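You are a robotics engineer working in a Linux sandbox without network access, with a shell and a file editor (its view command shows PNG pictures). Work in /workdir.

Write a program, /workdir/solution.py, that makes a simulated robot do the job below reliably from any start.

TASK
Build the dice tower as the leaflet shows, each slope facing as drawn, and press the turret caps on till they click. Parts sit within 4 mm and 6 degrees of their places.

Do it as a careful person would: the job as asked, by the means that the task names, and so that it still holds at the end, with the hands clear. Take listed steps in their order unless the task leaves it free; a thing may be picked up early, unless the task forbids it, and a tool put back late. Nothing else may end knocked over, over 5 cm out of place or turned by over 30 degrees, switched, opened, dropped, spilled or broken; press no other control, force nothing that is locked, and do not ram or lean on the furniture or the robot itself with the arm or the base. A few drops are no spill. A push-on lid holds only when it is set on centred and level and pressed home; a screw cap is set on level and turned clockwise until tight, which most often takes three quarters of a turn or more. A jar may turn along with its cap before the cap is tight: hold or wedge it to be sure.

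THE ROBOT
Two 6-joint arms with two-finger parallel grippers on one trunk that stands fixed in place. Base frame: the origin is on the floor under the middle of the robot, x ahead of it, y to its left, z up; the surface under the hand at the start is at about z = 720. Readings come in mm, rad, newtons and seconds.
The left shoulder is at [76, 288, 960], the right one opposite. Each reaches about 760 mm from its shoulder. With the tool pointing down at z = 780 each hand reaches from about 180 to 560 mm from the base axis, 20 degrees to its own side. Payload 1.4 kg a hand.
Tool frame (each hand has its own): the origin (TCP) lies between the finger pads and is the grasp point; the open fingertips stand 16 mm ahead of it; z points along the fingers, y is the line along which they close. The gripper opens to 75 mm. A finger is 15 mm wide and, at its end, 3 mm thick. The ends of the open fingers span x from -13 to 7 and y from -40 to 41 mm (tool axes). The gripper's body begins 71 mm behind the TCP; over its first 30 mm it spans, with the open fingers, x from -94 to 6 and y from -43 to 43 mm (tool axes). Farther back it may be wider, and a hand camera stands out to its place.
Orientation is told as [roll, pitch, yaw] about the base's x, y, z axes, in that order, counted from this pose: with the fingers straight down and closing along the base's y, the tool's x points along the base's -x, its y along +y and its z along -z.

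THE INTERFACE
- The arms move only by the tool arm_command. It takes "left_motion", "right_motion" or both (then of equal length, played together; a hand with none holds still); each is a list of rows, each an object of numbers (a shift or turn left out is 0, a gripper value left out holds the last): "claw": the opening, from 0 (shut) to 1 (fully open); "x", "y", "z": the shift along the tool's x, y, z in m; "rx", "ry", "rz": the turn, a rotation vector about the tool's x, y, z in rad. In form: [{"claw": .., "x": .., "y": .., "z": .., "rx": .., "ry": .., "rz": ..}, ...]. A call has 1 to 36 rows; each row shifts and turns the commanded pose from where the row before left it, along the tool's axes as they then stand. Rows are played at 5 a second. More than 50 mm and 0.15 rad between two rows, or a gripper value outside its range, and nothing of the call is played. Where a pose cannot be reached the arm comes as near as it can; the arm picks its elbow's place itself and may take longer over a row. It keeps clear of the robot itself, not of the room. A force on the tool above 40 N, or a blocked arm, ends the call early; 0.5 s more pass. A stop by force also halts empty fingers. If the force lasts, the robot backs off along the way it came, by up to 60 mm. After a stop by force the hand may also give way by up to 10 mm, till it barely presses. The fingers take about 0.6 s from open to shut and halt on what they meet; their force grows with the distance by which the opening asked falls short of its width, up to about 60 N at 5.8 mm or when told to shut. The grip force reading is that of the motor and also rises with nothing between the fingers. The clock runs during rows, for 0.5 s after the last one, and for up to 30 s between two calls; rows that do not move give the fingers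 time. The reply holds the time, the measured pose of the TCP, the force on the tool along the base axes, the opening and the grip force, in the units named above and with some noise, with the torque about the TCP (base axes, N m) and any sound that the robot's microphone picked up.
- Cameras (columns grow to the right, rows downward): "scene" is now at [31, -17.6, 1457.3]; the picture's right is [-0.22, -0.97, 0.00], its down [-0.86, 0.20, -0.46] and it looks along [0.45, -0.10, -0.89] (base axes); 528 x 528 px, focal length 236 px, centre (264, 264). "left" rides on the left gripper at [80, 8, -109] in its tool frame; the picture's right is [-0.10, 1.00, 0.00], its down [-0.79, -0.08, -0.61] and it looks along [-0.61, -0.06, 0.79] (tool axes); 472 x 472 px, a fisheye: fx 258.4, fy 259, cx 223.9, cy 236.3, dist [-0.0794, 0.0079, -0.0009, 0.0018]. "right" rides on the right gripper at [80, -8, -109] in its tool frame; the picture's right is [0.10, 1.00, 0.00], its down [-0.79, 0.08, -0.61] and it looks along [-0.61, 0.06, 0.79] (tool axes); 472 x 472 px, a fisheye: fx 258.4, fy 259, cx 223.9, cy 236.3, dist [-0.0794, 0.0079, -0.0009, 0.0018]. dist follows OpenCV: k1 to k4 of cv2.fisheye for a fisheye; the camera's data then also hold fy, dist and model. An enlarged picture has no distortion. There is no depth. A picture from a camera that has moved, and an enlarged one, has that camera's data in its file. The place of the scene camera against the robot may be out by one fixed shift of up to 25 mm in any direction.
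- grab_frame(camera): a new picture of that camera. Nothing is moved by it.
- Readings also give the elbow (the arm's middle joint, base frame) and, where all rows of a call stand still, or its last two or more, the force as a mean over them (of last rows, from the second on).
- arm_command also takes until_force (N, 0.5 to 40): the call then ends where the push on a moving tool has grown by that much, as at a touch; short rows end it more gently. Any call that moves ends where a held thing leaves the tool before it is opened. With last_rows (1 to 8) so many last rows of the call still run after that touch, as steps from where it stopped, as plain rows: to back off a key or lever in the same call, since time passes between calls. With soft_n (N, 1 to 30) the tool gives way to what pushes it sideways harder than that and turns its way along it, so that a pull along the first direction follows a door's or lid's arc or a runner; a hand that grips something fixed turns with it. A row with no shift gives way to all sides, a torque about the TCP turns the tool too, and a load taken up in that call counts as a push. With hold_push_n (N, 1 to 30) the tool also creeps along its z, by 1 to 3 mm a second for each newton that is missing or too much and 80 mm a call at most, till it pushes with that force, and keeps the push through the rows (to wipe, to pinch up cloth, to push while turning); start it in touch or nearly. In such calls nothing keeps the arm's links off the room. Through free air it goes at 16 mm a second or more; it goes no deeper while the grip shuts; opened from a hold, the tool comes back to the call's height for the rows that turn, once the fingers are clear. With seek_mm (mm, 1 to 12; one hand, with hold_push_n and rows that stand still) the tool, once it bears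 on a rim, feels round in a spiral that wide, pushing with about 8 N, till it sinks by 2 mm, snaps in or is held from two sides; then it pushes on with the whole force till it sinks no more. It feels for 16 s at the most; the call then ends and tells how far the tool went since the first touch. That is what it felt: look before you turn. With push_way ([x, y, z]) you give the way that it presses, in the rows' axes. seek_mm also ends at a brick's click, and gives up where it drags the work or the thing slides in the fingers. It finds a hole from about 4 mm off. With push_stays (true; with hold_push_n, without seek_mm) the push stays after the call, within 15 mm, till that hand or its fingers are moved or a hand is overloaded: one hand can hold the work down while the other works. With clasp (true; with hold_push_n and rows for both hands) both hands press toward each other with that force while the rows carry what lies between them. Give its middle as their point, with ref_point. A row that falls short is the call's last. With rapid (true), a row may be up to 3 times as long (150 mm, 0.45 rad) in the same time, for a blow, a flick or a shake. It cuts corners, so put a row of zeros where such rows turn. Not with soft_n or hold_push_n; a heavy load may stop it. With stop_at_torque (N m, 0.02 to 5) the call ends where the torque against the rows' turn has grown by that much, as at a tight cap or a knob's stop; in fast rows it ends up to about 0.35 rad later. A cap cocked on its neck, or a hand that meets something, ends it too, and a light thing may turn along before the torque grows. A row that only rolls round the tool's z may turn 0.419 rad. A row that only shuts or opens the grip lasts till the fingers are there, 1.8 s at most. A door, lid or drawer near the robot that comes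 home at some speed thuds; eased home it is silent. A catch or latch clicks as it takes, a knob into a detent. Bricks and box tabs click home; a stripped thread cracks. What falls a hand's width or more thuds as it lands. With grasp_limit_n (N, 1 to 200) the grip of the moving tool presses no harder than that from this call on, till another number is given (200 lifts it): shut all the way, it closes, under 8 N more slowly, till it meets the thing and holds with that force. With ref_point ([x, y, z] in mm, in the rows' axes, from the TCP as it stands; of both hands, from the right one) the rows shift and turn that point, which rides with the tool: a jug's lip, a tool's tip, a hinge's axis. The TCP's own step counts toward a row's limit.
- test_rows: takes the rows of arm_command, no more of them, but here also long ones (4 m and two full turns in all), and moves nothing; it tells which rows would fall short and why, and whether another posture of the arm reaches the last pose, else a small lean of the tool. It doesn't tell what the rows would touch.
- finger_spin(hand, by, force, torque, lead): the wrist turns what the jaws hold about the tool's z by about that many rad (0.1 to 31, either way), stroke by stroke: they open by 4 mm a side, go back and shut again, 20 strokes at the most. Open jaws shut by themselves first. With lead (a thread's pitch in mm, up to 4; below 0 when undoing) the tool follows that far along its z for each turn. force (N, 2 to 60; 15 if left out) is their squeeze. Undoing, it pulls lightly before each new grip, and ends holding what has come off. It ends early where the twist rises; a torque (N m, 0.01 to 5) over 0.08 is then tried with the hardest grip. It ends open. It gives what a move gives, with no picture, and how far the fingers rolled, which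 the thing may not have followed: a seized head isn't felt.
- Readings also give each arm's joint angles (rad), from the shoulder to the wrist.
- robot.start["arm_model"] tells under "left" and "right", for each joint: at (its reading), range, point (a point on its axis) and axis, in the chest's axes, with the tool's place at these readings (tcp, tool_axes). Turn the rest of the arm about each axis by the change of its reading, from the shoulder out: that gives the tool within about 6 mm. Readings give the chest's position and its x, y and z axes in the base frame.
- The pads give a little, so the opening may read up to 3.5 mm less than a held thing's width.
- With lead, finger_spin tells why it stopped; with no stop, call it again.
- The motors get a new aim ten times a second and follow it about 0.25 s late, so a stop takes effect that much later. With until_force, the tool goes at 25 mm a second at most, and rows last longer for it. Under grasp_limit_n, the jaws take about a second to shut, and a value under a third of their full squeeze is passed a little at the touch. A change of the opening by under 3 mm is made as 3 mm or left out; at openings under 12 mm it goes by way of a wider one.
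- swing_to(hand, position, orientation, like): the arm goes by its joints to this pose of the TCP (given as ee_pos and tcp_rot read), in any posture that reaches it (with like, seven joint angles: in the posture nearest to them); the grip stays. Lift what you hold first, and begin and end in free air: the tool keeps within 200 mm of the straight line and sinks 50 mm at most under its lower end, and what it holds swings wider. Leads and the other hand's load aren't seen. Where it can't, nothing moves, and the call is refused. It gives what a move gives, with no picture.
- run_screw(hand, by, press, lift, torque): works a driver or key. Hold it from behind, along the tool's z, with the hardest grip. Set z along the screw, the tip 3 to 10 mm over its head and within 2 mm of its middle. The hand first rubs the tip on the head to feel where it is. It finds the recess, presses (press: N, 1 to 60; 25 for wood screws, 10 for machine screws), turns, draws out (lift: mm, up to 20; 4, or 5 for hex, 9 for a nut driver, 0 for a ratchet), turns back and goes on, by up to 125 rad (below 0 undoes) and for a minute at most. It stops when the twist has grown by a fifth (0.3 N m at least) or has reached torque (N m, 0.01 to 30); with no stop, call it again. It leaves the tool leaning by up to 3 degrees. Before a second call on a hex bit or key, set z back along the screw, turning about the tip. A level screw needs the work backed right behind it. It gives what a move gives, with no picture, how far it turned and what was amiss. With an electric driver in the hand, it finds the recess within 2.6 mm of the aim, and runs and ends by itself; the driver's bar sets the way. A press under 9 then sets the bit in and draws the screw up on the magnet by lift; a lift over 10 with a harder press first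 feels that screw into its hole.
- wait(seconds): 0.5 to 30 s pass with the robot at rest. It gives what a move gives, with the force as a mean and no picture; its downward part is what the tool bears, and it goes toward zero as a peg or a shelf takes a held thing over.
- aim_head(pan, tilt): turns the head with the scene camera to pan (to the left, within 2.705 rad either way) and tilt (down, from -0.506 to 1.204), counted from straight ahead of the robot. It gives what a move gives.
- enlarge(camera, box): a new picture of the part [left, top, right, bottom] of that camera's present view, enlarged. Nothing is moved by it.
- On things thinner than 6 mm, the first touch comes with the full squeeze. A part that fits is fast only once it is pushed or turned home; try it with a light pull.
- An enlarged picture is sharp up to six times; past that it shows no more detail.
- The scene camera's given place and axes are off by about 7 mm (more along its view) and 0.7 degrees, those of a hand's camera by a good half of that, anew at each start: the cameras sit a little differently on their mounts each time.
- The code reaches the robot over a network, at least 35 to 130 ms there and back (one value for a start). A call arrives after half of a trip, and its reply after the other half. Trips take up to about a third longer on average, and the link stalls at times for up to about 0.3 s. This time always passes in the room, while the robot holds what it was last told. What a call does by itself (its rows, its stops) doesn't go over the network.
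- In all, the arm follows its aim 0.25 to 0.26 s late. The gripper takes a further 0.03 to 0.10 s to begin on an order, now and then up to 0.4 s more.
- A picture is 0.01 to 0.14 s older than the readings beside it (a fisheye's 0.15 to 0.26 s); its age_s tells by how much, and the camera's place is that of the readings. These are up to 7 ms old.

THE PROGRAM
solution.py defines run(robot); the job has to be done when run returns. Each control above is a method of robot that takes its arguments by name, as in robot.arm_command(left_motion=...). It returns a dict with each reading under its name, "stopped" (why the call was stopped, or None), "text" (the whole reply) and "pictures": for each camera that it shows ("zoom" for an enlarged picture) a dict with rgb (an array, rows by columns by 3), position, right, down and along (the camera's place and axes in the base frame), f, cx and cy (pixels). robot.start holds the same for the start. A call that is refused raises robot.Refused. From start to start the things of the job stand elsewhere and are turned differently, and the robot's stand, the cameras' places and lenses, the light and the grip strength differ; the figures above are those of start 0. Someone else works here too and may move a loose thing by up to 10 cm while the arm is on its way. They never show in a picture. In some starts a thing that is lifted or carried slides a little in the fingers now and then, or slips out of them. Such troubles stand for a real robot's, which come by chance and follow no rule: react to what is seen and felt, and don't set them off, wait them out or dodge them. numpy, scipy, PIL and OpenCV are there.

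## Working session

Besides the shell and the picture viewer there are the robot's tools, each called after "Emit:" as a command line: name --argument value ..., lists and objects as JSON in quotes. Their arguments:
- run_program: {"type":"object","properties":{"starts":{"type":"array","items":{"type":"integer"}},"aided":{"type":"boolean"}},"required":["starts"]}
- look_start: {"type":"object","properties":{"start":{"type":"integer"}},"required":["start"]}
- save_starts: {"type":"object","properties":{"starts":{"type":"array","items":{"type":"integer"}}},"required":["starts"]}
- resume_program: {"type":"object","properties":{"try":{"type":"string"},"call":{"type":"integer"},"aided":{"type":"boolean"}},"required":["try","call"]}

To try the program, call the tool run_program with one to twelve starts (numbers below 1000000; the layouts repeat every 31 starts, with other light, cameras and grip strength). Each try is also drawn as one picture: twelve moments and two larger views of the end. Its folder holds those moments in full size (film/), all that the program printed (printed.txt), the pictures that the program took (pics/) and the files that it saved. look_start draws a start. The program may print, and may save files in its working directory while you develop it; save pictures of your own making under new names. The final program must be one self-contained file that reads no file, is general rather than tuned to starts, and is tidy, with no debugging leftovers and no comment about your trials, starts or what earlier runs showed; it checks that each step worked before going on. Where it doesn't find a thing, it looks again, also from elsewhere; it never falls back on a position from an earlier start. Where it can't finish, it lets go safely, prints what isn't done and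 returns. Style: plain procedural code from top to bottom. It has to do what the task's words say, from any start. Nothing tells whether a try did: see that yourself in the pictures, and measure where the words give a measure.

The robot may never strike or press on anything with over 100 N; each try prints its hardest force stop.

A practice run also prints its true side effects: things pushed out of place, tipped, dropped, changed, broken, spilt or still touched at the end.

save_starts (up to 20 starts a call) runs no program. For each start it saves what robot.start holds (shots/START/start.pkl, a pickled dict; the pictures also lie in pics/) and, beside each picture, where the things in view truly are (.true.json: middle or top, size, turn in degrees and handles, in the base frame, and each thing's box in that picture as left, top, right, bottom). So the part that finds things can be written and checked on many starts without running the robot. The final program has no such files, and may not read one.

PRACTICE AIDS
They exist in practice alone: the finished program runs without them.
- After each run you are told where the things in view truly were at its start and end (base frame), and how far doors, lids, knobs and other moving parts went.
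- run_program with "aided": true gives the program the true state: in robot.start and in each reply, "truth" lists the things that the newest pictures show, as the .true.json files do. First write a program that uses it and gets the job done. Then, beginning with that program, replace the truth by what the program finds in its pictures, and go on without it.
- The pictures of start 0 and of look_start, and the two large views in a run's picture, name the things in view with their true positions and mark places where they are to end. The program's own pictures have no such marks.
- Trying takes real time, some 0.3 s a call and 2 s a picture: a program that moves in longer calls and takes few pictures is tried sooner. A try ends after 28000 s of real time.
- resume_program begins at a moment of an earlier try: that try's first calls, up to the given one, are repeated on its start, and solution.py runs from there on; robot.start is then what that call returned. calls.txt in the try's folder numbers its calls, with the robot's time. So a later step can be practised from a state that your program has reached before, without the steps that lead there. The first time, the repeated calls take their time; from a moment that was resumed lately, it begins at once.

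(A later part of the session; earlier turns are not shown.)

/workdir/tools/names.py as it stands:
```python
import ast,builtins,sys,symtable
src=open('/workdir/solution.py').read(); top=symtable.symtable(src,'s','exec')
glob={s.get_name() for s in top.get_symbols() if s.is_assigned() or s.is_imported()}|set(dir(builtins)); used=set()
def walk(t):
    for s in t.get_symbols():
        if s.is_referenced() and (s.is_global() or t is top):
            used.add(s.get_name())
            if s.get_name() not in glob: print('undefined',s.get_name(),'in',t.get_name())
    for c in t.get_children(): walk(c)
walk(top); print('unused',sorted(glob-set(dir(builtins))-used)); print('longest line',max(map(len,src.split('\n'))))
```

```bash
cd /workdir; cat src/7_plan.py
```

```text
# ---------------------------------------------------------------- planning grasps

PAD = 8.0
ACROSS = {X: turn(Z, np.pi / 2), Y: np.eye(4), Z: turn(X, np.pi / 2)}


def hold(point, width, cost, across=ACROSS[Y], pad=PAD, tilts=range(0, 360, 10)):
    """A point of a part that may lie between the pads, pad ahead of the TCP, with the tool tilted by these degrees."""
    poses = shift(*point) @ across @ turn(Y, np.radians(tilts))[:, None] @ spins(2) @ shift(0, 0, -pad)
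    return [Record(pose=pose, width=width, cost=cost) for pose in poses.reshape(-1, 4, 4)]


def cap_hold(askew):
    """Holds on a cap with the closing line turned by an angle from right across it toward its axis."""
    profile = np.array([(0, s * radius, z) for s in SIGNS for radius, z in CAP_PROFILE])
    along = profile @ turn(X, askew)[:3, 1]
    return hold(profile[[along.argmin(), along.argmax()]].mean(0), np.ptp(along), 7, turn(X, askew), 10.5)


SLOPE_HOLDS = ([hold((x, 0, 26), 58, abs(x) / 60) for x in (-20, -10, 0, 10, 20)]
               + [hold((0, y, 28), 66, 3, ACROSS[X]) for y in (-23.5, 23.5)]
               + [hold((0, y, 22), 44, 3, ACROSS[Z]) for y in (-21, 21)])
PANEL_HOLDS = ([hold((x, 0, z), 4, abs(x) / 50 + (z - 118) / 20) for x in (-20, 0, 20) for z in (118, 123, 127)]
               + [hold((x, 0, z), 4, 4) for x in (-29, 29) for z in (13, 120)])
HOLDS = dict(
    base=[hold((x, y, 20), 10, abs(x - 80) / 8) for x in (73, 80, 88) for y in (-57, 57)],
    ramp=SLOPE_HOLDS, chute=SLOPE_HOLDS, wall=PANEL_HOLDS, window=PANEL_HOLDS, gate=PANEL_HOLDS,
    post=([hold((0, 0, z), 18, (z - 120) / 40) for z in (120, 130, 138)]
          + [hold((2, 0, z), 18, 3 + abs(125 - z) / 30, pad=11) for z in (20, 60, 95, 125, 141)]),
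    crown=[hold((0, 52, z), 12, (z - 19) / 6) for z in (20, 22)],
    cap=([hold((0, 0, z), 22, (z - 8.5) / 6, pad=10.5, tilts=range(37, 330, 5)) for z in (8.5, 10.5)]
         + [hold((0, 0, 15.2), 30.5, 5, ACROSS[Z], 10.5, range(0, 30, 5))]
         + [cap_hold(askew) for askew in (0.25, 0.49, 0.9, 1.2)]),
    fence=([hold((x, 0, 24), 6, abs(x) / 50) for x in (-20, 0, 20)] + [hold((x, 0, 17), 6, 3) for x in (-44, 44)]
           + [hold((x, y, 17), 34, 3, ACROSS[Z], 16, range(45, 360, 90)) for x in (-30, 30) for y in (-2, 2)]))
# How a part may be set down on its way, to be taken anew.
STAGES = dict(base=[UPRIGHT], ramp=[UPRIGHT, *SIDEWAYS], chute=[UPRIGHT, *SIDEWAYS], post=[PRONE], crown=[UPRIGHT],
              cap=KINDS["cap"].rests, **dict.fromkeys(PLATES, [UPRIGHT, OVER, PRONE, inverse(PRONE)]))


def grasps_of(kind):
    """The grasps in which the hand keeps clear of the part: the tool's pose in the part's frame, a width and a cost."""
    grasps = []
    for grasp in sum(HOLDS[kind], []):
        balls = hand_balls(grasp.width + 2)
        room = box_distances(moved(grasp.pose, balls[:, :3]), np.eye(4), KINDS[kind].model.boxes) - balls[:, 3]
        if kind == "cap" or room.min() > 0.5:
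            grasps.append(grasp)
    return grasps


def place_at(pose, rise, aside=(0, 0), lean=1.25, cost=0.0, step=None, keeper=None):
    """Where a part may lie. It comes down from rise above it, which it may reach from aside; lean limits the tool;
    keeper is the arm that has to stay with the part there, lest it topple."""
    return Record(pose=pose, rise=rise, aside=aside, lean=lean, cost=cost, step=step, keeper=keeper)


def seat_place(step, base_pose):
    rise = max(step.entries[0] + 25, KINDS[step.kind].rise)
    return place_at(base_pose @ step.seat, rise, base_pose[:2, :2] @ step.aside, step.lean, step=step)


def openings(width):
    """A narrow and a wide opening of the fingers for a thing of this width."""
    return min(max(width + 8, 13), OPEN), min(width + 20, OPEN)


def drawn(tool, distance):
    """A pose of the tool drawn up as steeply as it can go without moving along its closing line."""
    return shift(*distance * unit(UP - tool[:3, 1] * tool[2, 1])) @ tool


def tool_poses(kind, place, grasps):
    """The tool's poses at a place, for each turn of the part that looks the same and each grasp."""
    return (place.pose @ spins(KINDS[kind].folds))[:, None] @ np.array([grasp.pose for grasp in grasps])


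def grasp_costs(arm, kind, place, grasps):
    """How awkward each of those poses is for the arm; infinite where it cannot take them."""
    tools = tool_poses(kind, place, grasps)
    lean, askew = np.arccos(-tools[..., 2, 2].clip(-1, 1)), np.abs(tools[..., 2, 1])
    lowest = (tools[..., 2, :] @ HAND_OUTLINE.T).min(-1) - askew * [grasp.width / 2 + 7 for grasp in grasps]
    fit_for = (lean < place.lean) & (askew < (0.85 if kind != "cap" else 0.2)) & (lowest > finger_ground(moved(tools, (0, 0, PAD))))
    if place.keeper:
        top = moved(place.pose, KINDS[kind].model.corners)[:, 2].max()
        fit_for &= (arm is place.keeper) & (tools[..., :3, 1] @ place.pose[:3, 1] > 0) & (tools[..., 2, 3] > top - 25)
    costs, extra = np.full(lean.shape, np.inf), 0
    for above in (shift(), shift(*place.aside, place.rise)):
        joints = joints_for(arm, above @ tools[fit_for])
        spare, (elbow, sideways) = leeway(arm, joints), joints[:, [2, 4]].T
        strained = 3 * np.exp(-spare / 0.09) + 3 * np.exp(-(elbow / 0.7) ** 3) + 0.15 * sideways ** 2
        extra = extra + np.where(spare > 0.03, strained, np.inf)
    costs[fit_for] = extra + (1.5 * (lean / place.lean) ** 2 + 6 * askew + [grasp.cost for grasp in grasps])[fit_for]
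    return costs


def room_at(arm, kind, held_at, tool, rise, gap, things):
    """The least room that the open hand has in a grasp and on the way up from it. It may brush a board's edge."""
    heights = np.r_[0, 7, np.arange(15, rise, 15), rise]
    joints = joints_for(arm, np.array([drawn(tool, height) for height in heights]))
    itself = [new_thing(kind, tool @ inverse(held_at))] if kind != "cap" else []
    balls = hand_balls(gap + 3)
    hand, heel = moved(tool, balls[:, :3]) - balls[:, 3:] * UP, moved(tool, HEEL)
    fingers = moved(tool, hand_balls(gap)[:2 * len(FINGER_POINTS), :3])
    if any((points[:, 2] < finger_ground(points, inset) - give).any()
           for points, inset, give in ((hand, 6, 0.7), (fingers, 4, 3), (heel, -8, 0))):
        return -1.0
    if leeway(arm, joints).min() < 0 or clearance(arm, joints[:6], gap + 3, itself, floor=False).min() < 0.8:
        return -1.0
    room = clearance(arm, joints, gap, things, floor=False).min()
    return min(room, 1.25) if (fingers[:, 2] < finger_ground(fingers, -2)).any() else room


def odd_grasp(kind):
    """One of the usual grasps, a little turned, shifted and shallower."""
    dice, pad = world.dice, shift(0, 0, 10)
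    grasp = world.grasps[kind][dice.integers(len(world.grasps[kind]))]
    change = turn(Y, dice.uniform(-0.09, 0.09)) @ shift(dice.uniform(-3, 3), 0, dice.uniform(-3.5, 0))
    return Record(pose=grasp.pose @ pad @ change @ inverse(pad), width=grasp.width, cost=grasp.cost)


def rim_grasp(kind):
    """A grasp anywhere on the rim of a plate. It may come at a slant to the faces, which then turn flat to the pads."""
    dice, shape = world.dice, KINDS[kind].model
    side = shift(*shape.middle) @ turn(Y, dice.integers(4) * np.pi / 2) @ turn(Z, dice.integers(2) * np.pi)
    half, thick, back = moved(inverse(side), shape.corners).max(0)
    depth, slant, tilt = dice.uniform((7, -0.7, -0.9), (22, 0.7, 0.9))
    rim, skew = side @ shift(dice.uniform(-1, 1) * (half - 8), 0, -back), (depth + 3) * np.tan(slant)
    pose = rim @ turn(X, slant) @ shift(0, skew / 2, depth) @ turn(Y, tilt) @ shift(0, 0, -16)
    cost = 40 / depth + 10 * abs(slant) if inside(shape.solids, moved(rim, [(-5, 0, 5), (5, 0, 5)])).all() else np.inf
    return Record(pose=pose, width=2 * thick / np.cos(slant) + abs(skew), cost=cost)


def within_reach(part, chance_grasp, most):
    """Of many grasps picked by chance, some that an arm can take where the part lies."""
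    grasps = [chance_grasp(part.kind) for _ in range(12000)]
    costs = [grasp_costs(arm, part.kind, place_at(part.pose, part.rise), grasps) for arm in world.arms]
    return [grasp for grasp, cost in zip(grasps, np.min(costs, (0, 1))) if np.isfinite(cost)][:most]


def holder_of(part):
    return next((arm for arm in world.arms if arm.held is part), None)


def plan_hop(part, goals, stages, grasps):
    """The first hop of the easiest way to bring a part to one of the goals, perhaps by way of other places.

    Gives the arm, the grasp's width, the place to go to, and the tool's poses at both ends of each hop; or None.
    """
    holder = holder_of(part)
    grasps = grasps + ([Record(pose=inverse(holder.grip), width=holder.gap, cost=0.0)] if holder else [])
    places = [place_at(part.pose, part.rise), *goals, *stages]
    things = others_than(part)
    costs = np.array([[grasp_costs(arm, part.kind, place, grasps) for arm in world.arms] for place in places], np.float32)
    checked = np.zeros(costs.shape, bool)
    for a, tool in part.failures:
        alike = np.einsum("...ij,ij", tool_poses(part.kind, places[0], grasps)[..., :3, :3], tool[:3, :3]) > 2.85
        costs[0, a] += 1 + 2.5 * alike
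    costs += world.dice.uniform(0, min(len(part.failures), 3) * 0.6, len(grasps))
    if holder:
        costs[0], checked[0] = np.inf, True
        costs[0, world.arms.index(holder), 0, -1] = 0
    easiest, tolls = costs.min(2), np.array([place.cost for place in places])
    for _ in range(1500):
        onward = [np.where([place in goals for place in places], tolls, np.inf)]
        carried = []
        for _ in range(4):
            carried.append((easiest + onward[-1][:, None, None]).min(0))
            onward.append((easiest + carried[-1]).min((1, 2)) + tolls + 6)
        hops = int(np.argmin([costs_left[0] for costs_left in onward]))
        if not np.isfinite(onward[hops][0]):
            break
        visits, here = [], 0
        for left in range(hops - 1, -1, -1):
            a, g = np.unravel_index((easiest[here] + carried[left]).argmin(), easiest[here].shape)
            there = (easiest[:, a, g] + onward[left]).argmin()
            visits += [(p, a, costs[p, a, :, g].argmin(), g) for p in (here, there)]
            here = there
        tools = [tool_poses(part.kind, places[p], [grasps[g]])[s, 0] for p, _, s, g in visits]
        doubtful = [(visit, tool) for visit, tool in zip(visits, tools) if not checked[visit]]
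        if not doubtful:
            return Record(arm=world.arms[visits[0][1]], width=grasps[visits[0][3]].width, place=places[visits[1][0]], tools=tools)
        for (p, a, s, g), tool in doubtful:
            room = room_at(world.arms[a], part.kind, grasps[g].pose, tool, places[p].rise, grasps[g].width + 5, things)
            costs[p, a, s, g] += np.inf if room < 1.2 else 2.5 / (room - 0.7) + max(10 - room, 0) / 10 - 0.8
            checked[p, a, s, g], easiest[p, a, g] = True, costs[p, a, :, g].min()
    return None


def footprint(kind, poses):
    shape = KINDS[kind].model
    return moved(poses, np.vstack([shape.edges[::len(shape.edges) // 60 + 1], shape.spots[:40]])) * (1, 1, 0)


def set_on_table(kind, poses):
    """Those of the poses at which a part rests level on the table or on a board, raised to that height."""
    rim = footprint(kind, poses)
    levels = np.array([ground(rim + (x, y, 0)) for x, y in product((-9, 9), (-9, 9))])
    poses = poses.copy()
    poses[:, 2, 3] += levels.max((0, 2))
    return poses[(np.ptp(levels, axis=(0, 2)) == 0) & (depth_inside(world.table, rim).min(1) > 25)]


def free_places(part, count, rest=UPRIGHT, keeper=None):
    """Places where a part can rest, away from all else and if possible from the table's edge.

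    They are near the keeper, if an arm is to stay with the part; if not, they leave the building site free.
    """
    dice, tries = world.dice, 1500
    poses = turn(Z, dice.uniform(-np.pi, np.pi, tries)) @ resting(part.kind, rest)
    middle, wide = (keeper.root[1, 3], 350) if keeper else (35, 485)
    poses[:, :2, 3] += dice.uniform((220, middle - wide), (600, middle + wide), (tries, 2))
    poses = set_on_table(part.kind, poses)
    rim = footprint(part.kind, poses) + (TABLE + (26 if keeper else 14)) * UP
    room = distances(rim, others_than(part), 100).min(1)
    if part.kind != "base" and not keeper:
        room = np.minimum(room, distances(rim, [new_thing("base", world.site)], 160).min(1) - 50)
    costs = 40 / room.clip(1) + (140 - depth_inside(world.table, rim).min(1)).clip(0) / 20
    return [place_at(poses[k], KINDS[part.kind].rise, cost=costs[k], keeper=keeper) for k in np.flatnonzero(room > 16)[:count]]


def stages_for(part):
    """Places to set a part down on its way. A slope or post that stands upright is kept so.

    A panel is left alone only on its long edge, and only if it has to change hands.
    """
    keep_upright = part.racked or part.kind in ("ramp", "chute", "post") and part.pose[2, 2] > 0.9 and not holder_of(part)
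    rests = [rest for rest in STAGES[part.kind] if rest is UPRIGHT or not keep_upright]
    if part.kind not in PANELS:
        return [place for rest in rests for place in free_places(part, 50, rest)]
    alone = [place for rest in rests[2:] for place in free_places(part, 30, rest)]
    for place in alone:
        place.cost += 20
    return alone + [place for rest, arm in product(rests, world.arms) for place in free_places(part, 35, rest, arm)]


def pick_up_plan(part):
    """A hop that just picks a loose plate up somehow, with no place to go to as yet; or None."""
    grasps = within_reach(part, rim_grasp, 1200) if part.kind in PLATES and not holder_of(part) else []
    plan = plan_hop(part, [place_at(part.pose, part.rise)], [], grasps) if grasps else None
    if plan:
        plan.place = None
    return plan


def plan_for(part, goals):
    """The next hop for a part, or None."""
    usual, fallen = world.grasps[part.kind], abs(part.pose[2, 1]) > 0.3
    return (fallen and pick_up_plan(part) or plan_hop(part, goals, stages_for(part), usual)
            or plan_hop(part, goals, stages_for(part), usual + within_reach(part, odd_grasp, 500))
            or (None if fallen else pick_up_plan(part)))
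```

```bash
cd /workdir; sed -n 120,200p tools/tail.py; cat tools/build.py; cat src/0_head.py
```

```text
    (resumed if 'resume' in OPT else _set_up)(robot); pickle.dump(world.lenses, open('lenses.pkl', 'wb'))
def get_bearings():
    if 'resume' not in OPT: _get_bearings()
#EXTRA
def run(robot):
    try: _run(Logged(robot))
    except Exception: print(traceback.format_exc()[-700:]); say(traceback.format_exc())
    finally:
        pickle.dump(D.readings, open('readings.pkl', 'wb')); print('calls', D.n, 'sim', D.t, 'real %.0f cpu %.0f' % (time.time() - D.t0, time.process_time()))
import glob,sys
def source(): return ''.join(open(f).read() for f in sorted(glob.glob('/workdir/src/[0-9]*.py')))
if __name__=='__main__':
    s=source()
    if len(sys.argv)>1: s+='\n\nMODE=%r\n'%sys.argv[1:]+open('/workdir/tools/tail.py').read().replace('#EXTRA',''.join(open('/workdir/tools/%s.py'%a[6:]).read() for a in sys.argv if a.startswith('extra=')))
    open('/workdir/solution.py','w').write(s); print(s.count('\n'),'lines')
"""Builds the dice tower of the leaflet.

Every part is found by fitting its edge model to the pictures. The base is set down where both
arms reach it well. Each part is then taken, lined up over its place under the eyes of both hand
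cameras, lowered and checked. Lengths are in mm, angles in rad, and poses are 4 x 4 matrices.
"""
from contextlib import suppress
from itertools import product

import cv2
import numpy as np
from scipy.ndimage import minimum_filter
from scipy.optimize import least_squares
from scipy.spatial import ConvexHull
from scipy.spatial.transform import Rotation

TABLE = 720.0
BOARD = 8.0
X, Y, Z = 0, 1, 2
UP = np.array([0.0, 0.0, 1.0])
SIGNS = (-1, 1)


class Record:
    """A plain set of named values."""

    def __init__(self, **values):
        self.__dict__.update(values)


class Trouble(Exception):
    """A step did not work as it should."""


class Replan(Exception):
    """A part lies otherwise than the plan assumed."""


world = Record()


# ---------------------------------------------------------------- poses

def shift(x=0.0, y=0.0, z=0.0):
    T = np.eye(4)
    T[:3, 3] = x, y, z
    return T


def turn(axis, angle):
    """A turn about one axis; an array of angles gives an array of poses."""
    T = np.tile(np.eye(4), np.shape(angle) + (1, 1))
    i, j = (axis + 1) % 3, (axis + 2) % 3
    T[..., i, i] = T[..., j, j] = np.cos(angle)
    T[..., j, i] = np.sin(angle)
    T[..., i, j] = -np.sin(angle)
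    return T


def inverse(T):
    out = T.copy()
    out[..., :3, :3] = np.swapaxes(T[..., :3, :3], -1, -2)
    out[..., :3, 3] = -np.einsum("...ij,...j->...i", out[..., :3, :3], T[..., :3, 3])
    return out


def moved(T, points):
    points = np.asarray(points, float)
    if points.ndim == 1:
        return T[..., :3, :3] @ points + T[..., :3, 3]
    return points @ np.swapaxes(T[..., :3, :3], -1, -2) + T[..., None, :3, 3]


def lifted(pose, height):
    return shift(0, 0, height) @ pose


def from_step(step):
    """The pose of six numbers: a shift and a rotation vector."""
    T = shift(*step[:3])
    T[:3, :3] = Rotation.from_rotvec(step[3:]).as_matrix()
    return T


def to_step(T):
    return np.r_[T[:3, 3], Rotation.from_matrix(T[:3, :3]).as_rotvec()]


def length(v):
    return np.linalg.norm(v, axis=-1)


def unit(v):
    return v / (length(v)[..., None] + 1e-12)


def heading(T):
    return np.arctan2(T[1, 0], T[0, 0])


def spins(count, axis=Z):
    return turn(axis, np.arange(count) * 2 * np.pi / count)
```

```bash
cd /workdir; python3 tools/build.py && python3 tools/names.py; python3 tools/build.py dev=1; rm -rf /tmp/src_048; cp -r src /tmp/src_048
```

```text
2530 lines
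unused ['cap_hold', 'run']
longest line 134
2661 lines
```

Emit:
run_program --starts '[58,59,61,81,82,83,84,85,86,87,88,91]'

```text
start 58: the program ran to its end; ended at 2016 s after 1101 calls; force stops 0; side effects: none; picture: runs/048_start58/film.png
truly, at the start (base frame, mm): dice tower base middle [531.0, 21.0, 792.0], turned -89.0 degrees; dice ramp middle [341.0, 489.0, 742.0], turned 99.0 degrees; dice chute middle [339.0, 181.0, 750.0], turned 156.0 degrees; dice chute middle [554.0, 229.0, 747.0], turned 83.0 degrees; corner post middle [311.0, -239.0, 813.0], turned -100.0 degrees; corner post middle [302.0, -293.0, 813.0], turned -100.0 degrees; corner post middle [292.0, -347.0, 813.0], turned -100.0 degrees; corner post middle [283.0, -401.0, 813.0], turned -100.0 degrees; wall panel middle [488.0, -269.0, 794.0], turned -10.0 degrees; wall panel middle [470.0, -377.0, 794.0], turned -10.0 degrees; gate panel middle [461.0, -431.0, 794.0], turned -10.0 degrees; window panel middle [479.0, -323.0, 794.0], turned -10.0 degrees; tower crown middle [580.0, 353.0, 738.0], turned 173.0 degrees; end fence middle [368.0, -289.0, 745.0], turned -100.0 degrees; turret cap middle [398.0, 21.0, 731.0], turned -85.0 degrees; turret cap middle [364.0, 330.0, 739.0], turned 68.0 degrees
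truly, at the end (base frame, mm): dice tower base middle [431.0, -120.0, 792.0], turned -13.0 degrees; dice ramp middle [370.0, -106.0, 765.0], turned -14.0 degrees; dice chute middle [370.0, -106.0, 809.0], turned 167.0 degrees; dice chute middle [370.0, -107.0, 853.0], turned -13.0 degrees; corner post middle [336.0, -52.0, 813.0], turned -12.0 degrees; corner post middle [404.0, -160.0, 813.0], turned -102.0 degrees; corner post middle [316.0, -141.0, 813.0], turned 77.0 degrees; wall panel middle [380.0, -63.0, 809.0], turned -13.0 degrees; wall panel middle [326.0, -96.0, 809.0], turned 77.0 degrees; gate panel middle [413.0, -117.0, 809.0], turned 77.0 degrees; tower crown middle [370.0, -107.0, 891.0], turned 77.0 degrees; end fence middle [540.0, -145.0, 745.0], turned -103.0 degrees; turret cap middle [336.0, -52.0, 904.0], turned 135.0 degrees; turret cap middle [424.0, -72.0, 904.0], turned -141.0 degrees; turret cap middle [404.0, -160.0, 904.0], turned -165.0 degrees; turret cap middle [316.0, -141.0, 904.0], turned -95.0 degrees
The tower is built.
calls 1101 sim 2016.0 real 2695 cpu 211

start 59: the program ran to its end; ended at 2182 s after 1078 calls; force stops 0; side effects: none; picture: runs/048_start59/film.png
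truly, at the start (base frame, mm): dice tower base middle [584.0, 1.0, 792.0], turned -87.0 degrees; dice ramp middle [336.0, 72.0, 742.0], turned -61.0 degrees; dice chute middle [438.0, 30.0, 742.0], turned -97.0 degrees; dice chute middle [377.0, 283.0, 750.0], turned 101.0 degrees; corner post middle [352.0, -233.0, 813.0], turned -90.0 degrees; corner post middle [352.0, -288.0, 813.0], turned -90.0 degrees; corner post middle [352.0, -343.0, 813.0], turned -90.0 degrees; corner post middle [352.0, -398.0, 813.0], turned -90.0 degrees; wall panel middle [532.0, -232.0, 794.0], turned 0.0 degrees; wall panel middle [532.0, -342.0, 794.0], turned 0.0 degrees; gate panel middle [532.0, -397.0, 794.0], turned 0.0 degrees; window panel middle [532.0, -287.0, 794.0], turned 0.0 degrees; tower crown middle [554.0, 238.0, 741.0], turned 7.0 degrees; end fence middle [417.0, -273.0, 745.0], turned -90.0 degrees; turret cap middle [295.0, 212.0, 731.0], turned 149.0 degrees; turret cap middle [463.0, 347.0, 739.0], turned -69.0 degrees
truly, at the end (base frame, mm): dice tower base middle [420.0, -90.0, 792.0], turned -3.0 degrees; dice ramp middle [358.0, -86.0, 765.0], turned -3.0 degrees; dice chute middle [358.0, -86.0, 809.0], turned 177.0 degrees; dice chute middle [358.0, -87.0, 853.0], turned -4.0 degrees; corner post middle [406.0, -44.0, 813.0], turned -3.0 degrees; corner post middle [315.0, -38.0, 813.0], turned -3.0 degrees; corner post middle [400.0, -134.0, 814.0], turned 177.0 degrees; corner post middle [310.0, -129.0, 813.0], turned 86.0 degrees; wall panel middle [361.0, -41.0, 809.0], turned -4.0 degrees; wall panel middle [313.0, -84.0, 809.0], turned 87.0 degrees; gate panel middle [403.0, -89.0, 809.0], turned 87.0 degrees; window panel middle [356.0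, -132.0, 809.0], turned -4.0 degrees; tower crown middle [357.0, -86.0, 891.0], turned -3.0 degrees; end fence middle [417.0, -273.0, 745.0], turned -90.0 degrees; turret cap middle [406.0, -44.0, 904.0], turned -179.0 degrees; turret cap middle [315.0, -38.0, 904.0], turned 127.0 degrees
Trying again: the tower is not where it was.
Trying again: the fingers have missed the cap.
Trying again: the cap is not where it seemed to be.
Trying again: max() iterable argument is empty.
Trying again: no way to take the cap.
Trying again: the cap is not where it seemed to be.
Trying again: no way to take the cap.
Trying again: no way to take the cap.
Trying again: the cap is not where it seemed to be.
Stopped: the cap is not where it seemed to be.
Not built in: cap, fence.
calls 1078 sim 2181.6 real 2852 cpu 388

start 61: the program ran to its end; ended at 2013 s after 1096 calls; force stops 0; side effects: none; picture: runs/048_start61/film.png
truly, at the start (base frame, mm): dice tower base middle [542.0, -124.0, 792.0], turned -81.0 degrees; dice ramp middle [357.0, -238.0, 742.0], turned -46.0 degrees; dice chute middle [537.0, 421.0, 742.0], turned -143.0 degrees; dice chute middle [385.0, 69.0, 750.0], turned -144.0 degrees; corner post middle [302.0, -363.0, 813.0], turned -90.0 degrees; corner post middle [302.0, -418.0, 813.0], turned -90.0 degrees; corner post middle [302.0, -473.0, 813.0], turned -90.0 degrees; corner post middle [303.0, -528.0, 813.0], turned -90.0 degrees; wall panel middle [482.0, -362.0, 794.0], turned 0.0 degrees; wall panel middle [482.0, -472.0, 794.0], turned 0.0 degrees; gate panel middle [483.0, -527.0, 794.0], turned 0.0 degrees; window panel middle [482.0, -417.0, 794.0], turned 0.0 degrees; tower crown middle [286.0, -65.0, 733.0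], turned -86.0 degrees; end fence middle [367.0, -402.0, 745.0], turned -90.0 degrees; turret cap middle [238.0, 99.0, 731.0], turned 73.0 degrees; turret cap middle [423.0, 196.0, 739.0], turned 29.0 degrees
truly, at the end (base frame, mm): dice tower base middle [436.0, -94.0, 792.0], turned -11.0 degrees; dice ramp middle [375.0, -81.0, 765.0], turned -11.0 degrees; dice chute middle [375.0, -82.0, 853.0], turned -11.0 degrees; dice chute middle [374.0, -82.0, 809.0], turned 169.0 degrees; corner post middle [428.0, -46.0, 813.0], turned 79.0 degrees; corner post middle [339.0, -29.0, 813.0], turned -11.0 degrees; corner post middle [411.0, -135.0, 813.0], turned -101.0 degrees; corner post middle [322.0, -117.0, 813.0], turned 79.0 degrees; wall panel middle [383.0, -38.0, 809.0], turned -11.0 degrees; wall panel middle [331.0, -73.0, 809.0], turned 79.0 degrees; gate panel middle [419.0, -91.0, 809.0], turned 79.0 degrees; window panel middle [367.0, -127.0, 809.0], turned -11.0 degrees; tower crown middle [375.0, -81.0, 891.0], turned 79.0 degrees; end fence middle [546.0, -116.0, 745.0], turned 79.0 degrees; turret cap middle [411.0, -135.0, 904.0], turned 40.0 degrees; turret cap middle [339.0, -29.0, 904.0], turned -150.0 degrees
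Trying again: the crown is not where it was.
The tower is built.
calls 1096 sim 2013.4 real 2764 cpu 233

start 81: the program ran to its end; ended at 1879 s after 1041 calls; force stops 0; side effects: none; picture: runs/048_start81/film.png
truly, at the start (base frame, mm): dice tower base middle [547.0, -152.0, 792.0], turned 47.0 degrees; dice ramp middle [377.0, 65.0, 750.0], turned -84.0 degrees; dice chute middle [348.0, -80.0, 742.0], turned -9.0 degrees; dice chute middle [369.0, 147.0, 750.0], turned -84.0 degrees; corner post middle [355.0, -371.0, 813.0], turned -96.0 degrees; corner post middle [349.0, -426.0, 813.0], turned -96.0 degrees; corner post middle [344.0, -481.0, 813.0], turned -96.0 degrees; corner post middle [338.0, -536.0, 813.0], turned -96.0 degrees; wall panel middle [534.0, -390.0, 794.0], turned -6.0 degrees; wall panel middle [523.0, -499.0, 794.0], turned -6.0 degrees; gate panel middle [517.0, -554.0, 794.0], turned -6.0 degrees; window panel middle [528.0, -444.0, 794.0], turned -6.0 degrees; tower crown middle [526.0, 98.0, 741.0], turned -166.0 degrees; end fence middle [416.0, -418.0, 745.0], turned -96.0 degrees; turret cap middle [437.0, 312.0, 728.0], turned 89.0 degrees; turret cap middle [475.0, 184.0, 739.0], turned -91.0 degrees
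truly, at the end (base frame, mm): dice tower base middle [448.0, -99.0, 792.0], turned -12.0 degrees; dice ramp middle [388.0, -86.0, 765.0], turned -12.0 degrees; dice chute middle [387.0, -86.0, 809.0], turned 168.0 degrees; dice chute middle [388.0, -86.0, 853.0], turned -12.0 degrees; corner post middle [353.0, -32.0, 813.0], turned -12.0 degrees; corner post middle [422.0, -140.0, 813.0], turned -102.0 degrees; corner post middle [334.0, -121.0, 813.0], turned 78.0 degrees; wall panel middle [397.0, -43.0, 809.0], turned -12.0 degrees; wall panel middle [344.0, -76.0, 809.0], turned 78.0 degrees; gate panel middle [432.0, -95.0, 809.0], turned 78.0 degrees; window panel middle [378.0, -131.0, 809.0], turned -12.0 degrees; tower crown middle [387.0, -87.0, 891.0], turned 168.0 degrees; end fence middle [558.0, -123.0, 745.0], turned 78.0 degrees; turret cap middle [422.0, -140.0, 904.0], turned 159.0 degrees; turret cap middle [441.0, -51.0, 904.0], turned 170.0 degrees; turret cap middle [353.0, -32.0, 904.0], turned 2.0 degrees
The tower is built.
calls 1041 sim 1878.6 real 2548 cpu 202

start 82: the program ran to its end; ended at 2048 s after 1153 calls; force stops 0; side effects: none; picture: runs/048_start82/film.png
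truly, at the start (base frame, mm): dice tower base middle [517.0, -134.0, 792.0], turned -101.0 degrees; dice ramp middle [368.0, -107.0, 742.0], turned 19.0 degrees; dice chute middle [412.0, 389.0, 742.0], turned 131.0 degrees; dice chute middle [262.0, 134.0, 747.0], turned -120.0 degrees; corner post middle [340.0, -341.0, 813.0], turned -110.0 degrees; corner post middle [321.0, -393.0, 813.0], turned -110.0 degrees; corner post middle [302.0, -444.0, 813.0], turned -110.0 degrees; corner post middle [283.0, -496.0, 813.0], turned -110.0 degrees; wall panel middle [509.0, -404.0, 794.0], turned -20.0 degrees; wall panel middle [471.0, -507.0, 794.0], turned -20.0 degrees; gate panel middle [451.0, -558.0, 794.0], turned -20.0 degrees; window panel middle [490.0, -455.0, 794.0], turned -20.0 degrees; tower crown middle [485.0, 126.0, 741.0], turned -13.0 degrees; end fence middle [387.0, -401.0, 745.0], turned -110.0 degrees; turret cap middle [273.0, 392.0, 731.0], turned 124.0 degrees; turret cap middle [443.0, 228.0, 743.0], turned -92.0 degrees
truly, at the end (base frame, mm): dice tower base middle [422.0, -86.0, 792.0], turned -13.0 degrees; dice ramp middle [362.0, -72.0, 765.0], turned -13.0 degrees; dice chute middle [362.0, -73.0, 853.0], turned -13.0 degrees; dice chute middle [362.0, -72.0, 809.0], turned 167.0 degrees; corner post middle [415.0, -38.0, 813.0], turned -13.0 degrees; corner post middle [328.0, -18.0, 813.0], turned -13.0 degrees; corner post middle [395.0, -126.0, 813.0], turned -103.0 degrees; corner post middle [307.0, -105.0, 813.0], turned 77.0 degrees; wall panel middle [372.0, -28.0, 809.0], turned -13.0 degrees; wall panel middle [318.0, -61.0, 809.0], turned 77.0 degrees; gate panel middle [405.0, -82.0, 809.0], turned 77.0 degrees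; window panel middle [351.0, -116.0, 809.0], turned -14.0 degrees; tower crown middle [362.0, -72.0, 891.0], turned -14.0 degrees; end fence middle [531.0, -113.0, 745.0], turned -103.0 degrees; turret cap middle [307.0, -105.0, 904.0], turned 80.0 degrees; turret cap middle [415.0, -38.0, 904.0], turned -118.0 degrees
Trying again: the left arm did not get there (stopped in row 6 (left hand): the held thing left the tool; the commanded pose is now the measured one).
The tower is built.
calls 1153 sim 2047.6 real 2856 cpu 209

start 83: the program ran to its end; ended at 1752 s after 967 calls; force stops 0; side effects: none; picture: runs/048_start83/film.png
truly, at the start (base frame, mm): dice tower base middle [612.0, -100.0, 792.0], turned 19.0 degrees; dice ramp middle [413.0, -46.0, 742.0], turned 96.0 degrees; dice chute middle [508.0, 448.0, 742.0], turned 44.0 degrees; dice chute middle [449.0, 306.0, 750.0], turned -152.0 degrees; corner post middle [400.0, -294.0, 813.0], turned -87.0 degrees; corner post middle [403.0, -349.0, 813.0], turned -87.0 degrees; corner post middle [406.0, -404.0, 813.0], turned -87.0 degrees; corner post middle [409.0, -459.0, 813.0], turned -87.0 degrees; wall panel middle [580.0, -284.0, 794.0], turned 3.0 degrees; wall panel middle [586.0, -394.0, 794.0], turned 3.0 degrees; gate panel middle [589.0, -449.0, 794.0], turned 3.0 degrees; window panel middle [583.0, -339.0, 794.0], turned 3.0 degrees; tower crown middle [565.0, 154.0, 741.0], turned -55.0 degrees; end fence middle [467.0, -331.0, 745.0], turned -87.0 degrees; turret cap middle [405.0, 447.0, 731.0], turned 13.0 degrees; turret cap middle [522.0, 280.0, 743.0], turned -91.0 degrees
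truly, at the end (base frame, mm): dice tower base middle [481.0, -114.0, 792.0], turned -20.0 degrees; dice ramp middle [422.0, -93.0, 765.0], turned -19.0 degrees; dice chute middle [423.0, -92.0, 853.0], turned -20.0 degrees; dice chute middle [422.0, -93.0, 809.0], turned 161.0 degrees; corner post middle [480.0, -66.0, 813.0], turned -20.0 degrees; corner post middle [395.0, -35.0, 813.0], turned -20.0 degrees; corner post middle [364.0, -120.0, 813.0], turned -20.0 degrees; wall panel middle [438.0, -51.0, 809.0], turned -21.0 degrees; wall panel middle [381.0, -77.0, 809.0], turned 70.0 degrees; gate panel middle [464.0, -109.0, 809.0], turned 69.0 degrees; window panel middle [407.0, -135.0, 809.0], turned -20.0 degrees; tower crown middle [423.0, -93.0, 891.0], turned -110.0 degrees; end fence middle [586.0, -152.0, 745.0], turned -110.0 degrees; turret cap middle [364.0, -120.0, 904.0], turned -172.0 degrees; turret cap middle [481.0, -66.0, 904.0], turned -32.0 degrees; turret cap middle [395.0, -35.0, 904.0], turned 130.0 degrees
The tower is built.
calls 967 sim 1752.4 real 2417 cpu 191

start 84: the program ran to its end; ended at 1910 s after 1079 calls; force stops 0; side effects: none; picture: runs/048_start84/film.png
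truly, at the start (base frame, mm): dice tower base middle [560.0, 5.0, 792.0], turned 34.0 degrees; dice ramp middle [399.0, 198.0, 748.0], turned 12.0 degrees; dice chute middle [428.0, 435.0, 750.0], turned 178.0 degrees; dice chute middle [584.0, 319.0, 750.0], turned -65.0 degrees; corner post middle [338.0, -192.0, 813.0], turned -87.0 degrees; corner post middle [341.0, -247.0, 813.0], turned -87.0 degrees; corner post middle [343.0, -302.0, 813.0], turned -87.0 degrees; corner post middle [346.0, -357.0, 813.0], turned -87.0 degrees; wall panel middle [518.0, -184.0, 794.0], turned 3.0 degrees; wall panel middle [523.0, -294.0, 794.0], turned 3.0 degrees; gate panel middle [526.0, -349.0, 794.0], turned 3.0 degrees; window panel middle [521.0, -239.0, 794.0], turned 3.0 degrees; tower crown middle [476.0, 560.0, 733.0], turned 94.0 degrees; end fence middle [405.0, -229.0, 745.0], turned -87.0 degrees; turret cap middle [319.0, 113.0, 731.0], turned -173.0 degrees; turret cap middle [458.0, 290.0, 739.0], turned -176.0 degrees
truly, at the end (base frame, mm): dice tower base middle [422.0, -48.0, 792.0], turned -7.0 degrees; dice ramp middle [360.0, -40.0, 765.0], turned -7.0 degrees; dice chute middle [360.0, -41.0, 853.0], turned -7.0 degrees; dice chute middle [360.0, -40.0, 809.0], turned 174.0 degrees; corner post middle [410.0, -1.0, 813.0], turned -7.0 degrees; corner post middle [321.0, 9.0, 813.0], turned -7.0 degrees; corner post middle [399.0, -90.0, 813.0], turned -95.0 degrees; corner post middle [310.0, -80.0, 813.0], turned 83.0 degrees; wall panel middle [365.0, 4.0, 809.0], turned -7.0 degrees; wall panel middle [316.0, -36.0, 809.0], turned 83.0 degrees; gate panel middle [404.0, -46.0, 809.0], turned 83.0 degrees; window panel middle [355.0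, -85.0, 809.0], turned -7.0 degrees; tower crown middle [360.0, -41.0, 891.0], turned -6.0 degrees; end fence middle [533.0, -61.0, 745.0], turned -97.0 degrees; turret cap middle [310.0, -80.0, 904.0], turned -2.0 degrees; turret cap middle [410.0, -1.0, 904.0], turned -169.0 degrees
Trying again: the tower is not where it was.
The tower is built.
calls 1079 sim 1910.0 real 2681 cpu 209

start 85: the program ran to its end; ended at 2067 s after 1140 calls; force stops 0; side effects: none; picture: runs/048_start85/film.png
truly, at the start (base frame, mm): dice tower base middle [546.0, -73.0, 792.0], turned -171.0 degrees; dice ramp middle [323.0, 356.0, 750.0], turned 134.0 degrees; dice chute middle [329.0, 36.0, 742.0], turned 163.0 degrees; dice chute middle [335.0, -122.0, 742.0], turned -155.0 degrees; corner post middle [340.0, -311.0, 813.0], turned -87.0 degrees; corner post middle [343.0, -366.0, 813.0], turned -87.0 degrees; corner post middle [346.0, -421.0, 813.0], turned -87.0 degrees; corner post middle [349.0, -476.0, 813.0], turned -87.0 degrees; wall panel middle [519.0, -301.0, 794.0], turned 3.0 degrees; wall panel middle [526.0, -411.0, 794.0], turned 3.0 degrees; gate panel middle [529.0, -466.0, 794.0], turned 3.0 degrees; window panel middle [523.0, -356.0, 794.0], turned 3.0 degrees; tower crown middle [504.0, 130.0, 741.0], turned -116.0 degrees; end fence middle [407.0, -347.0, 745.0], turned -87.0 degrees; turret cap middle [753.0, 403.0, 731.0], turned 89.0 degrees; turret cap middle [444.0, 277.0, 743.0], turned -87.0 degrees
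truly, at the end (base frame, mm): dice tower base middle [439.0, -134.0, 792.0], turned -14.0 degrees; dice ramp middle [379.0, -118.0, 765.0], turned -16.0 degrees; dice chute middle [379.0, -119.0, 809.0], turned 166.0 degrees; dice chute middle [379.0, -119.0, 853.0], turned -14.0 degrees; corner post middle [433.0, -86.0, 813.0], turned -14.0 degrees; corner post middle [346.0, -64.0, 813.0], turned -14.0 degrees; corner post middle [411.0, -173.0, 813.0], turned -104.0 degrees; corner post middle [324.0, -151.0, 813.0], turned 76.0 degrees; wall panel middle [390.0, -75.0, 809.0], turned -14.0 degrees; wall panel middle [335.0, -107.0, 809.0], turned 76.0 degrees; gate panel middle [422.0, -129.0, 809.0], turned 76.0 degrees; window panel middle [368.0, -162.0, 809.0], turned -14.0 degrees; tower crown middle [378.0, -118.0, 891.0], turned -105.0 degrees; end fence middle [548.0, -162.0, 745.0], turned 76.0 degrees; turret cap middle [324.0, -151.0, 904.0], turned 108.0 degrees; turret cap middle [346.0, -64.0, 904.0], turned -162.0 degrees
Trying again: the left arm did not get there (stopped in row 7 (left hand): the held thing left the tool; the commanded pose is now the measured one).
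Trying again: the left arm did not get there (stopped in row 9 (left hand): the held thing left the tool; the commanded pose is now the measured one).
The tower is built.
calls 1140 sim 2066.8 real 2899 cpu 331

start 86: the program ran to its end; ended at 2031 s after 1100 calls; force stops 0; side effects: none; picture: runs/048_start86/film.png
truly, at the start (base frame, mm): dice tower base middle [554.0, -61.0, 792.0], turned 14.0 degrees; dice ramp middle [334.0, -96.0, 742.0], turned 79.0 degrees; dice chute middle [473.0, 89.0, 742.0], turned -178.0 degrees; dice chute middle [374.0, 93.0, 742.0], turned 112.0 degrees; corner post middle [375.0, -218.0, 813.0], turned -104.0 degrees; corner post middle [362.0, -271.0, 813.0], turned -104.0 degrees; corner post middle [349.0, -325.0, 813.0], turned -104.0 degrees; corner post middle [336.0, -378.0, 813.0], turned -104.0 degrees; wall panel middle [550.0, -261.0, 794.0], turned -14.0 degrees; wall panel middle [524.0, -368.0, 794.0], turned -14.0 degrees; gate panel middle [511.0, -421.0, 794.0], turned -14.0 degrees; window panel middle [537.0, -314.0, 794.0], turned -14.0 degrees; tower crown middle [497.0, 228.0, 741.0], turned -92.0 degrees; end fence middle [429.0, -272.0, 745.0], turned -104.0 degrees; turret cap middle [466.0, 465.0, 731.0], turned 141.0 degrees; turret cap middle [433.0, 338.0, 739.0], turned 62.0 degrees
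truly, at the end (base frame, mm): dice tower base middle [438.0, -104.0, 792.0], turned -12.0 degrees; dice ramp middle [378.0, -90.0, 765.0], turned -14.0 degrees; dice chute middle [378.0, -90.0, 853.0], turned -13.0 degrees; dice chute middle [378.0, -90.0, 809.0], turned 166.0 degrees; corner post middle [431.0, -56.0, 813.0], turned -13.0 degrees; corner post middle [343.0, -37.0, 813.0], turned -12.0 degrees; corner post middle [412.0, -144.0, 813.0], turned 168.0 degrees; corner post middle [324.0, -125.0, 813.0], turned -12.0 degrees; wall panel middle [387.0, -46.0, 809.0], turned -12.0 degrees; wall panel middle [334.0, -80.0, 809.0], turned 78.0 degrees; gate panel middle [422.0, -100.0, 809.0], turned 78.0 degrees; window panel middle [368.0, -134.0, 809.0], turned -13.0 degrees; tower crown middle [378.0, -91.0, 891.0], turned -102.0 degrees; end fence middle [548.0, -127.0, 745.0], turned -102.0 degrees; turret cap middle [324.0, -125.0, 904.0], turned 37.0 degrees; turret cap middle [343.0, -37.0, 904.0], turned -113.0 degrees
The tower is built.
calls 1100 sim 2030.6 real 2833 cpu 222

start 87: the program ran to its end; ended at 2034 s after 1148 calls; force stops 0; side effects: none; picture: runs/048_start87/film.png
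truly, at the start (base frame, mm): dice tower base middle [609.0, -147.0, 792.0], turned 24.0 degrees; dice ramp middle [387.0, -94.0, 742.0], turned -4.0 degrees; dice chute middle [576.0, 360.0, 746.0], turned 45.0 degrees; dice chute middle [681.0, 324.0, 746.0], turned 96.0 degrees; corner post middle [401.0, -336.0, 813.0], turned -90.0 degrees; corner post middle [401.0, -391.0, 813.0], turned -90.0 degrees; corner post middle [401.0, -446.0, 813.0], turned -90.0 degrees; corner post middle [401.0, -501.0, 813.0], turned -90.0 degrees; wall panel middle [581.0, -336.0, 794.0], turned 0.0 degrees; wall panel middle [581.0, -446.0, 794.0], turned 0.0 degrees; gate panel middle [581.0, -501.0, 794.0], turned 0.0 degrees; window panel middle [581.0, -391.0, 794.0], turned 0.0 degrees; tower crown middle [403.0, 129.0, 741.0], turned -78.0 degrees; end fence middle [466.0, -376.0, 745.0], turned -90.0 degrees; turret cap middle [430.0, -14.0, 731.0], turned -180.0 degrees; turret cap middle [493.0, 255.0, 739.0], turned 60.0 degrees
truly, at the end (base frame, mm): dice tower base middle [477.0, -175.0, 792.0], turned -20.0 degrees; dice ramp middle [419.0, -153.0, 765.0], turned -21.0 degrees; dice chute middle [418.0, -153.0, 809.0], turned 159.0 degrees; dice chute middle [419.0, -154.0, 853.0], turned -20.0 degrees; corner post middle [477.0, -126.0, 814.0], turned -21.0 degrees; corner post middle [392.0, -95.0, 813.0], turned -20.0 degrees; corner post middle [445.0, -211.0, 813.0], turned -110.0 degrees; corner post middle [360.0, -180.0, 813.0], turned -20.0 degrees; wall panel middle [435.0, -111.0, 809.0], turned -20.0 degrees; wall panel middle [377.0, -137.0, 809.0], turned 70.0 degrees; gate panel middle [461.0, -169.0, 809.0], turned 70.0 degrees; window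 panel middle [403.0, -196.0, 809.0], turned -20.0 degrees; tower crown middle [419.0, -153.0, 891.0], turned -110.0 degrees; end fence middle [582.0, -215.0, 745.0], turned -110.0 degrees; turret cap middle [477.0, -126.0, 904.0], turned 27.0 degrees; turret cap middle [445.0, -211.0, 904.0], turned -176.0 degrees
The tower is built.
calls 1148 sim 2033.6 real 2749 cpu 197

start 88: the program ran to its end; ended at 1968 s after 1107 calls; force stops 0; side effects: none; picture: runs/048_start88/film.png
truly, at the start (base frame, mm): dice tower base middle [500.0, -8.0, 792.0], turned -144.0 degrees; dice ramp middle [300.0, 110.0, 742.0], turned 31.0 degrees; dice chute middle [294.0, 490.0, 747.0], turned -33.0 degrees; dice chute middle [674.0, 408.0, 742.0], turned -94.0 degrees; corner post middle [305.0, -190.0, 813.0], turned -90.0 degrees; corner post middle [305.0, -245.0, 813.0], turned -90.0 degrees; corner post middle [305.0, -300.0, 813.0], turned -90.0 degrees; corner post middle [305.0, -355.0, 813.0], turned -90.0 degrees; wall panel middle [485.0, -190.0, 794.0], turned 0.0 degrees; wall panel middle [485.0, -300.0, 794.0], turned 0.0 degrees; gate panel middle [485.0, -355.0, 794.0], turned 0.0 degrees; window panel middle [485.0, -245.0, 794.0], turned 0.0 degrees; tower crown middle [415.0, 243.0, 741.0], turned -179.0 degrees; end fence middle [370.0, -230.0, 745.0], turned -90.0 degrees; turret cap middle [348.0, 344.0, 739.0], turned 65.0 degrees; turret cap middle [425.0, 387.0, 743.0], turned -90.0 degrees
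truly, at the end (base frame, mm): dice tower base middle [389.0, -53.0, 792.0], turned -4.0 degrees; dice ramp middle [328.0, -49.0, 765.0], turned -4.0 degrees; dice chute middle [328.0, -48.0, 809.0], turned 176.0 degrees; dice chute middle [328.0, -49.0, 853.0], turned -5.0 degrees; corner post middle [376.0, -7.0, 813.0], turned -4.0 degrees; corner post middle [286.0, 0.0, 813.0], turned -5.0 degrees; corner post middle [369.0, -97.0, 813.0], turned -94.0 degrees; corner post middle [279.0, -90.0, 813.0], turned 85.0 degrees; wall panel middle [332.0, -4.0, 809.0], turned -4.0 degrees; wall panel middle [283.0, -44.0, 809.0], turned 85.0 degrees; gate panel middle [372.0, -52.0, 809.0], turned 85.0 degrees; window panel middle [324.0, -93.0, 809.0], turned -5.0 degrees; tower crown middle [327.0, -49.0, 891.0], turned 85.0 degrees; end fence middle [502.0, -62.0, 745.0], turned -94.0 degrees; turret cap middle [376.0, -7.0, 904.0], turned -165.0 degrees; turret cap middle [286.0, 0.0, 904.0], turned -167.0 degrees
Trying again: the cap is not where it was.
The tower is built.
calls 1107 sim 1968.0 real 2687 cpu 233

start 91: the program ran to its end; ended at 2440 s after 1358 calls; force stops 0; side effects: none; picture: runs/048_start91/film.png
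truly, at the start (base frame, mm): dice tower base middle [576.0, -138.0, 792.0], turned -70.0 degrees; dice ramp middle [390.0, -2.0, 742.0], turned -5.0 degrees; dice chute middle [610.0, 213.0, 748.0], turned -34.0 degrees; dice chute middle [395.0, -200.0, 742.0], turned -121.0 degrees; corner post middle [355.0, -356.0, 813.0], turned -97.0 degrees; corner post middle [348.0, -411.0, 813.0], turned -97.0 degrees; corner post middle [341.0, -466.0, 813.0], turned -97.0 degrees; corner post middle [334.0, -520.0, 813.0], turned -97.0 degrees; wall panel middle [534.0, -379.0, 794.0], turned -7.0 degrees; wall panel middle [520.0, -488.0, 794.0], turned -7.0 degrees; gate panel middle [513.0, -543.0, 794.0], turned -7.0 degrees; window panel middle [527.0, -433.0, 794.0], turned -7.0 degrees; tower crown middle [497.0, 379.0, 738.0], turned -166.0 degrees; end fence middle [414.0, -404.0, 745.0], turned -97.0 degrees; turret cap middle [423.0, 38.0, 729.0], turned -119.0 degrees; turret cap middle [475.0, 237.0, 743.0], turned -90.0 degrees
truly, at the end (base frame, mm): dice tower base middle [431.0, -171.0, 792.0], turned -14.0 degrees; dice ramp middle [371.0, -156.0, 765.0], turned -14.0 degrees; dice chute middle [370.0, -156.0, 853.0], turned -14.0 degrees; dice chute middle [370.0, -156.0, 809.0], turned 167.0 degrees; corner post middle [425.0, -123.0, 813.0], turned -14.0 degrees; corner post middle [338.0, -101.0, 813.0], turned -14.0 degrees; corner post middle [403.0, -210.0, 813.0], turned 77.0 degrees; corner post middle [316.0, -189.0, 813.0], turned -14.0 degrees; wall panel middle [381.0, -113.0, 809.0], turned -14.0 degrees; wall panel middle [327.0, -144.0, 809.0], turned 75.0 degrees; gate panel middle [414.0, -167.0, 809.0], turned 76.0 degrees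; window panel middle [359.0, -200.0, 809.0], turned -14.0 degrees; tower crown middle [371.0, -156.0, 891.0], turned 166.0 degrees; end fence middle [540.0, -199.0, 745.0], turned 76.0 degrees; turret cap middle [338.0, -101.0, 904.0], turned -153.0 degrees; turret cap middle [316.0, -189.0, 904.0], turned 84.0 degrees
Trying again: the post is not where it was.
Trying again: something keeps the post from its place.
Trying again: something keeps the post from its place.
Trying again: the left arm did not get there (stopped in row 9 (left hand): the held thing left the tool; the commanded pose is now the measured one).
Trying again: the right arm did not get there (stopped in row 9 (right hand): the held thing left the tool; the commanded pose is now the measured one).
Trying again: the fingers have missed the cap.
Trying again: the fingers have missed the cap.
Trying again: the fingers have missed the cap.
The tower is built.
calls 1358 sim 2440.2 real 3098 cpu 255
```

```bash
cd /workdir; grep -n "do_step\|RAISE" runs/048_start59/trace.txt | cut -c1-200 | tail -60
```

```text
50:  68  149.1 do_step  0
70:  92  190.8 do_step  0
88: 113  239.1      RAISE look_at_work Trouble('the tower is not where it was') 
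98: 124  256.8 do_step  0
106: 132  288.9  RAISE do_step Replan() 
107: 132  288.9 do_step  0
127: 157  328.3 do_step  0
131: 160  342.9  RAISE do_step Replan() 
132: 160  342.9 do_step  0
163: 199  413.8 do_step  1
193: 233  478.2 do_step  2
223: 267  540.2 do_step  3
256: 307  610.3 do_step  4
288: 343  675.3 do_step  5
326: 416  785.0 do_step  6
358: 454  854.6 do_step  7
373: 474  896.6   RAISE build_in Replan() 
374: 474  896.6 do_step  7
402: 515  959.1 do_step  8
443: 573 1049.8 do_step  9
450: 578 1065.2   RAISE take Replan() 
451: 578 1065.2 do_step  9
488: 627 1137.1 do_step  10
526: 675 1217.3 do_step  11
558: 711 1281.1 do_step  12
579: 740 1344.2 do_step  12
616: 785 1409.1 do_step  13
635: 805 1453.9 do_step  13
670: 841 1508.6 do_step  14
689: 863 1560.2 do_step  14
725: 904 1633.4 do_step  15
737: 917 1670.1  RAISE do_step Replan() 
738: 917 1670.1 do_step  15
749: 927 1694.4   RAISE take Trouble('the fingers have missed the cap') 
756: 937 1705.7 do_step  15
759: 945 1729.5 do_step  15
764: 951 1765.4   RAISE look_closely Trouble('the cap is not where it seemed to be') 
771: 960 1779.1 do_step  15
773: 966 1779.1 do_step  15
778: 973 1837.6   RAISE look_closely ValueError('max() iterable argument is empty') Traceback (most recent call last):
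793: 981 1847.6 do_step  15
798: 986 1876.2  RAISE do_step Replan() 
799: 986 1876.2 do_step  15
802: 986 1876.2  RAISE do_step Trouble('no way to take the cap') 
809: 994 1894.4 do_step  15
814:1000 1923.4   RAISE look_closely Trouble('the cap is not where it seemed to be') 
821:1009 1939.4 do_step  15
826:1020 1980.8 do_step  15
832:1027 2021.5  RAISE do_step Replan() 
833:1027 2021.5 do_step  15
836:1027 2021.5  RAISE do_step Trouble('no way to take the cap') 
842:1035 2038.0 do_step  15
847:1041 2063.9  RAISE do_step Replan() 
848:1041 2063.9 do_step  15
851:1041 2063.9  RAISE do_step Trouble('no way to take the cap') 
857:1049 2081.2 do_step  15
862:1055 2111.0   RAISE look_closely Trouble('the cap is not where it seemed to be') 
868:1063 2125.0 do_step  15
870:1069 2125.0 do_step  15
875:1076 2171.4   RAISE look_closely Trouble('the cap is not where it seemed to be') 
```

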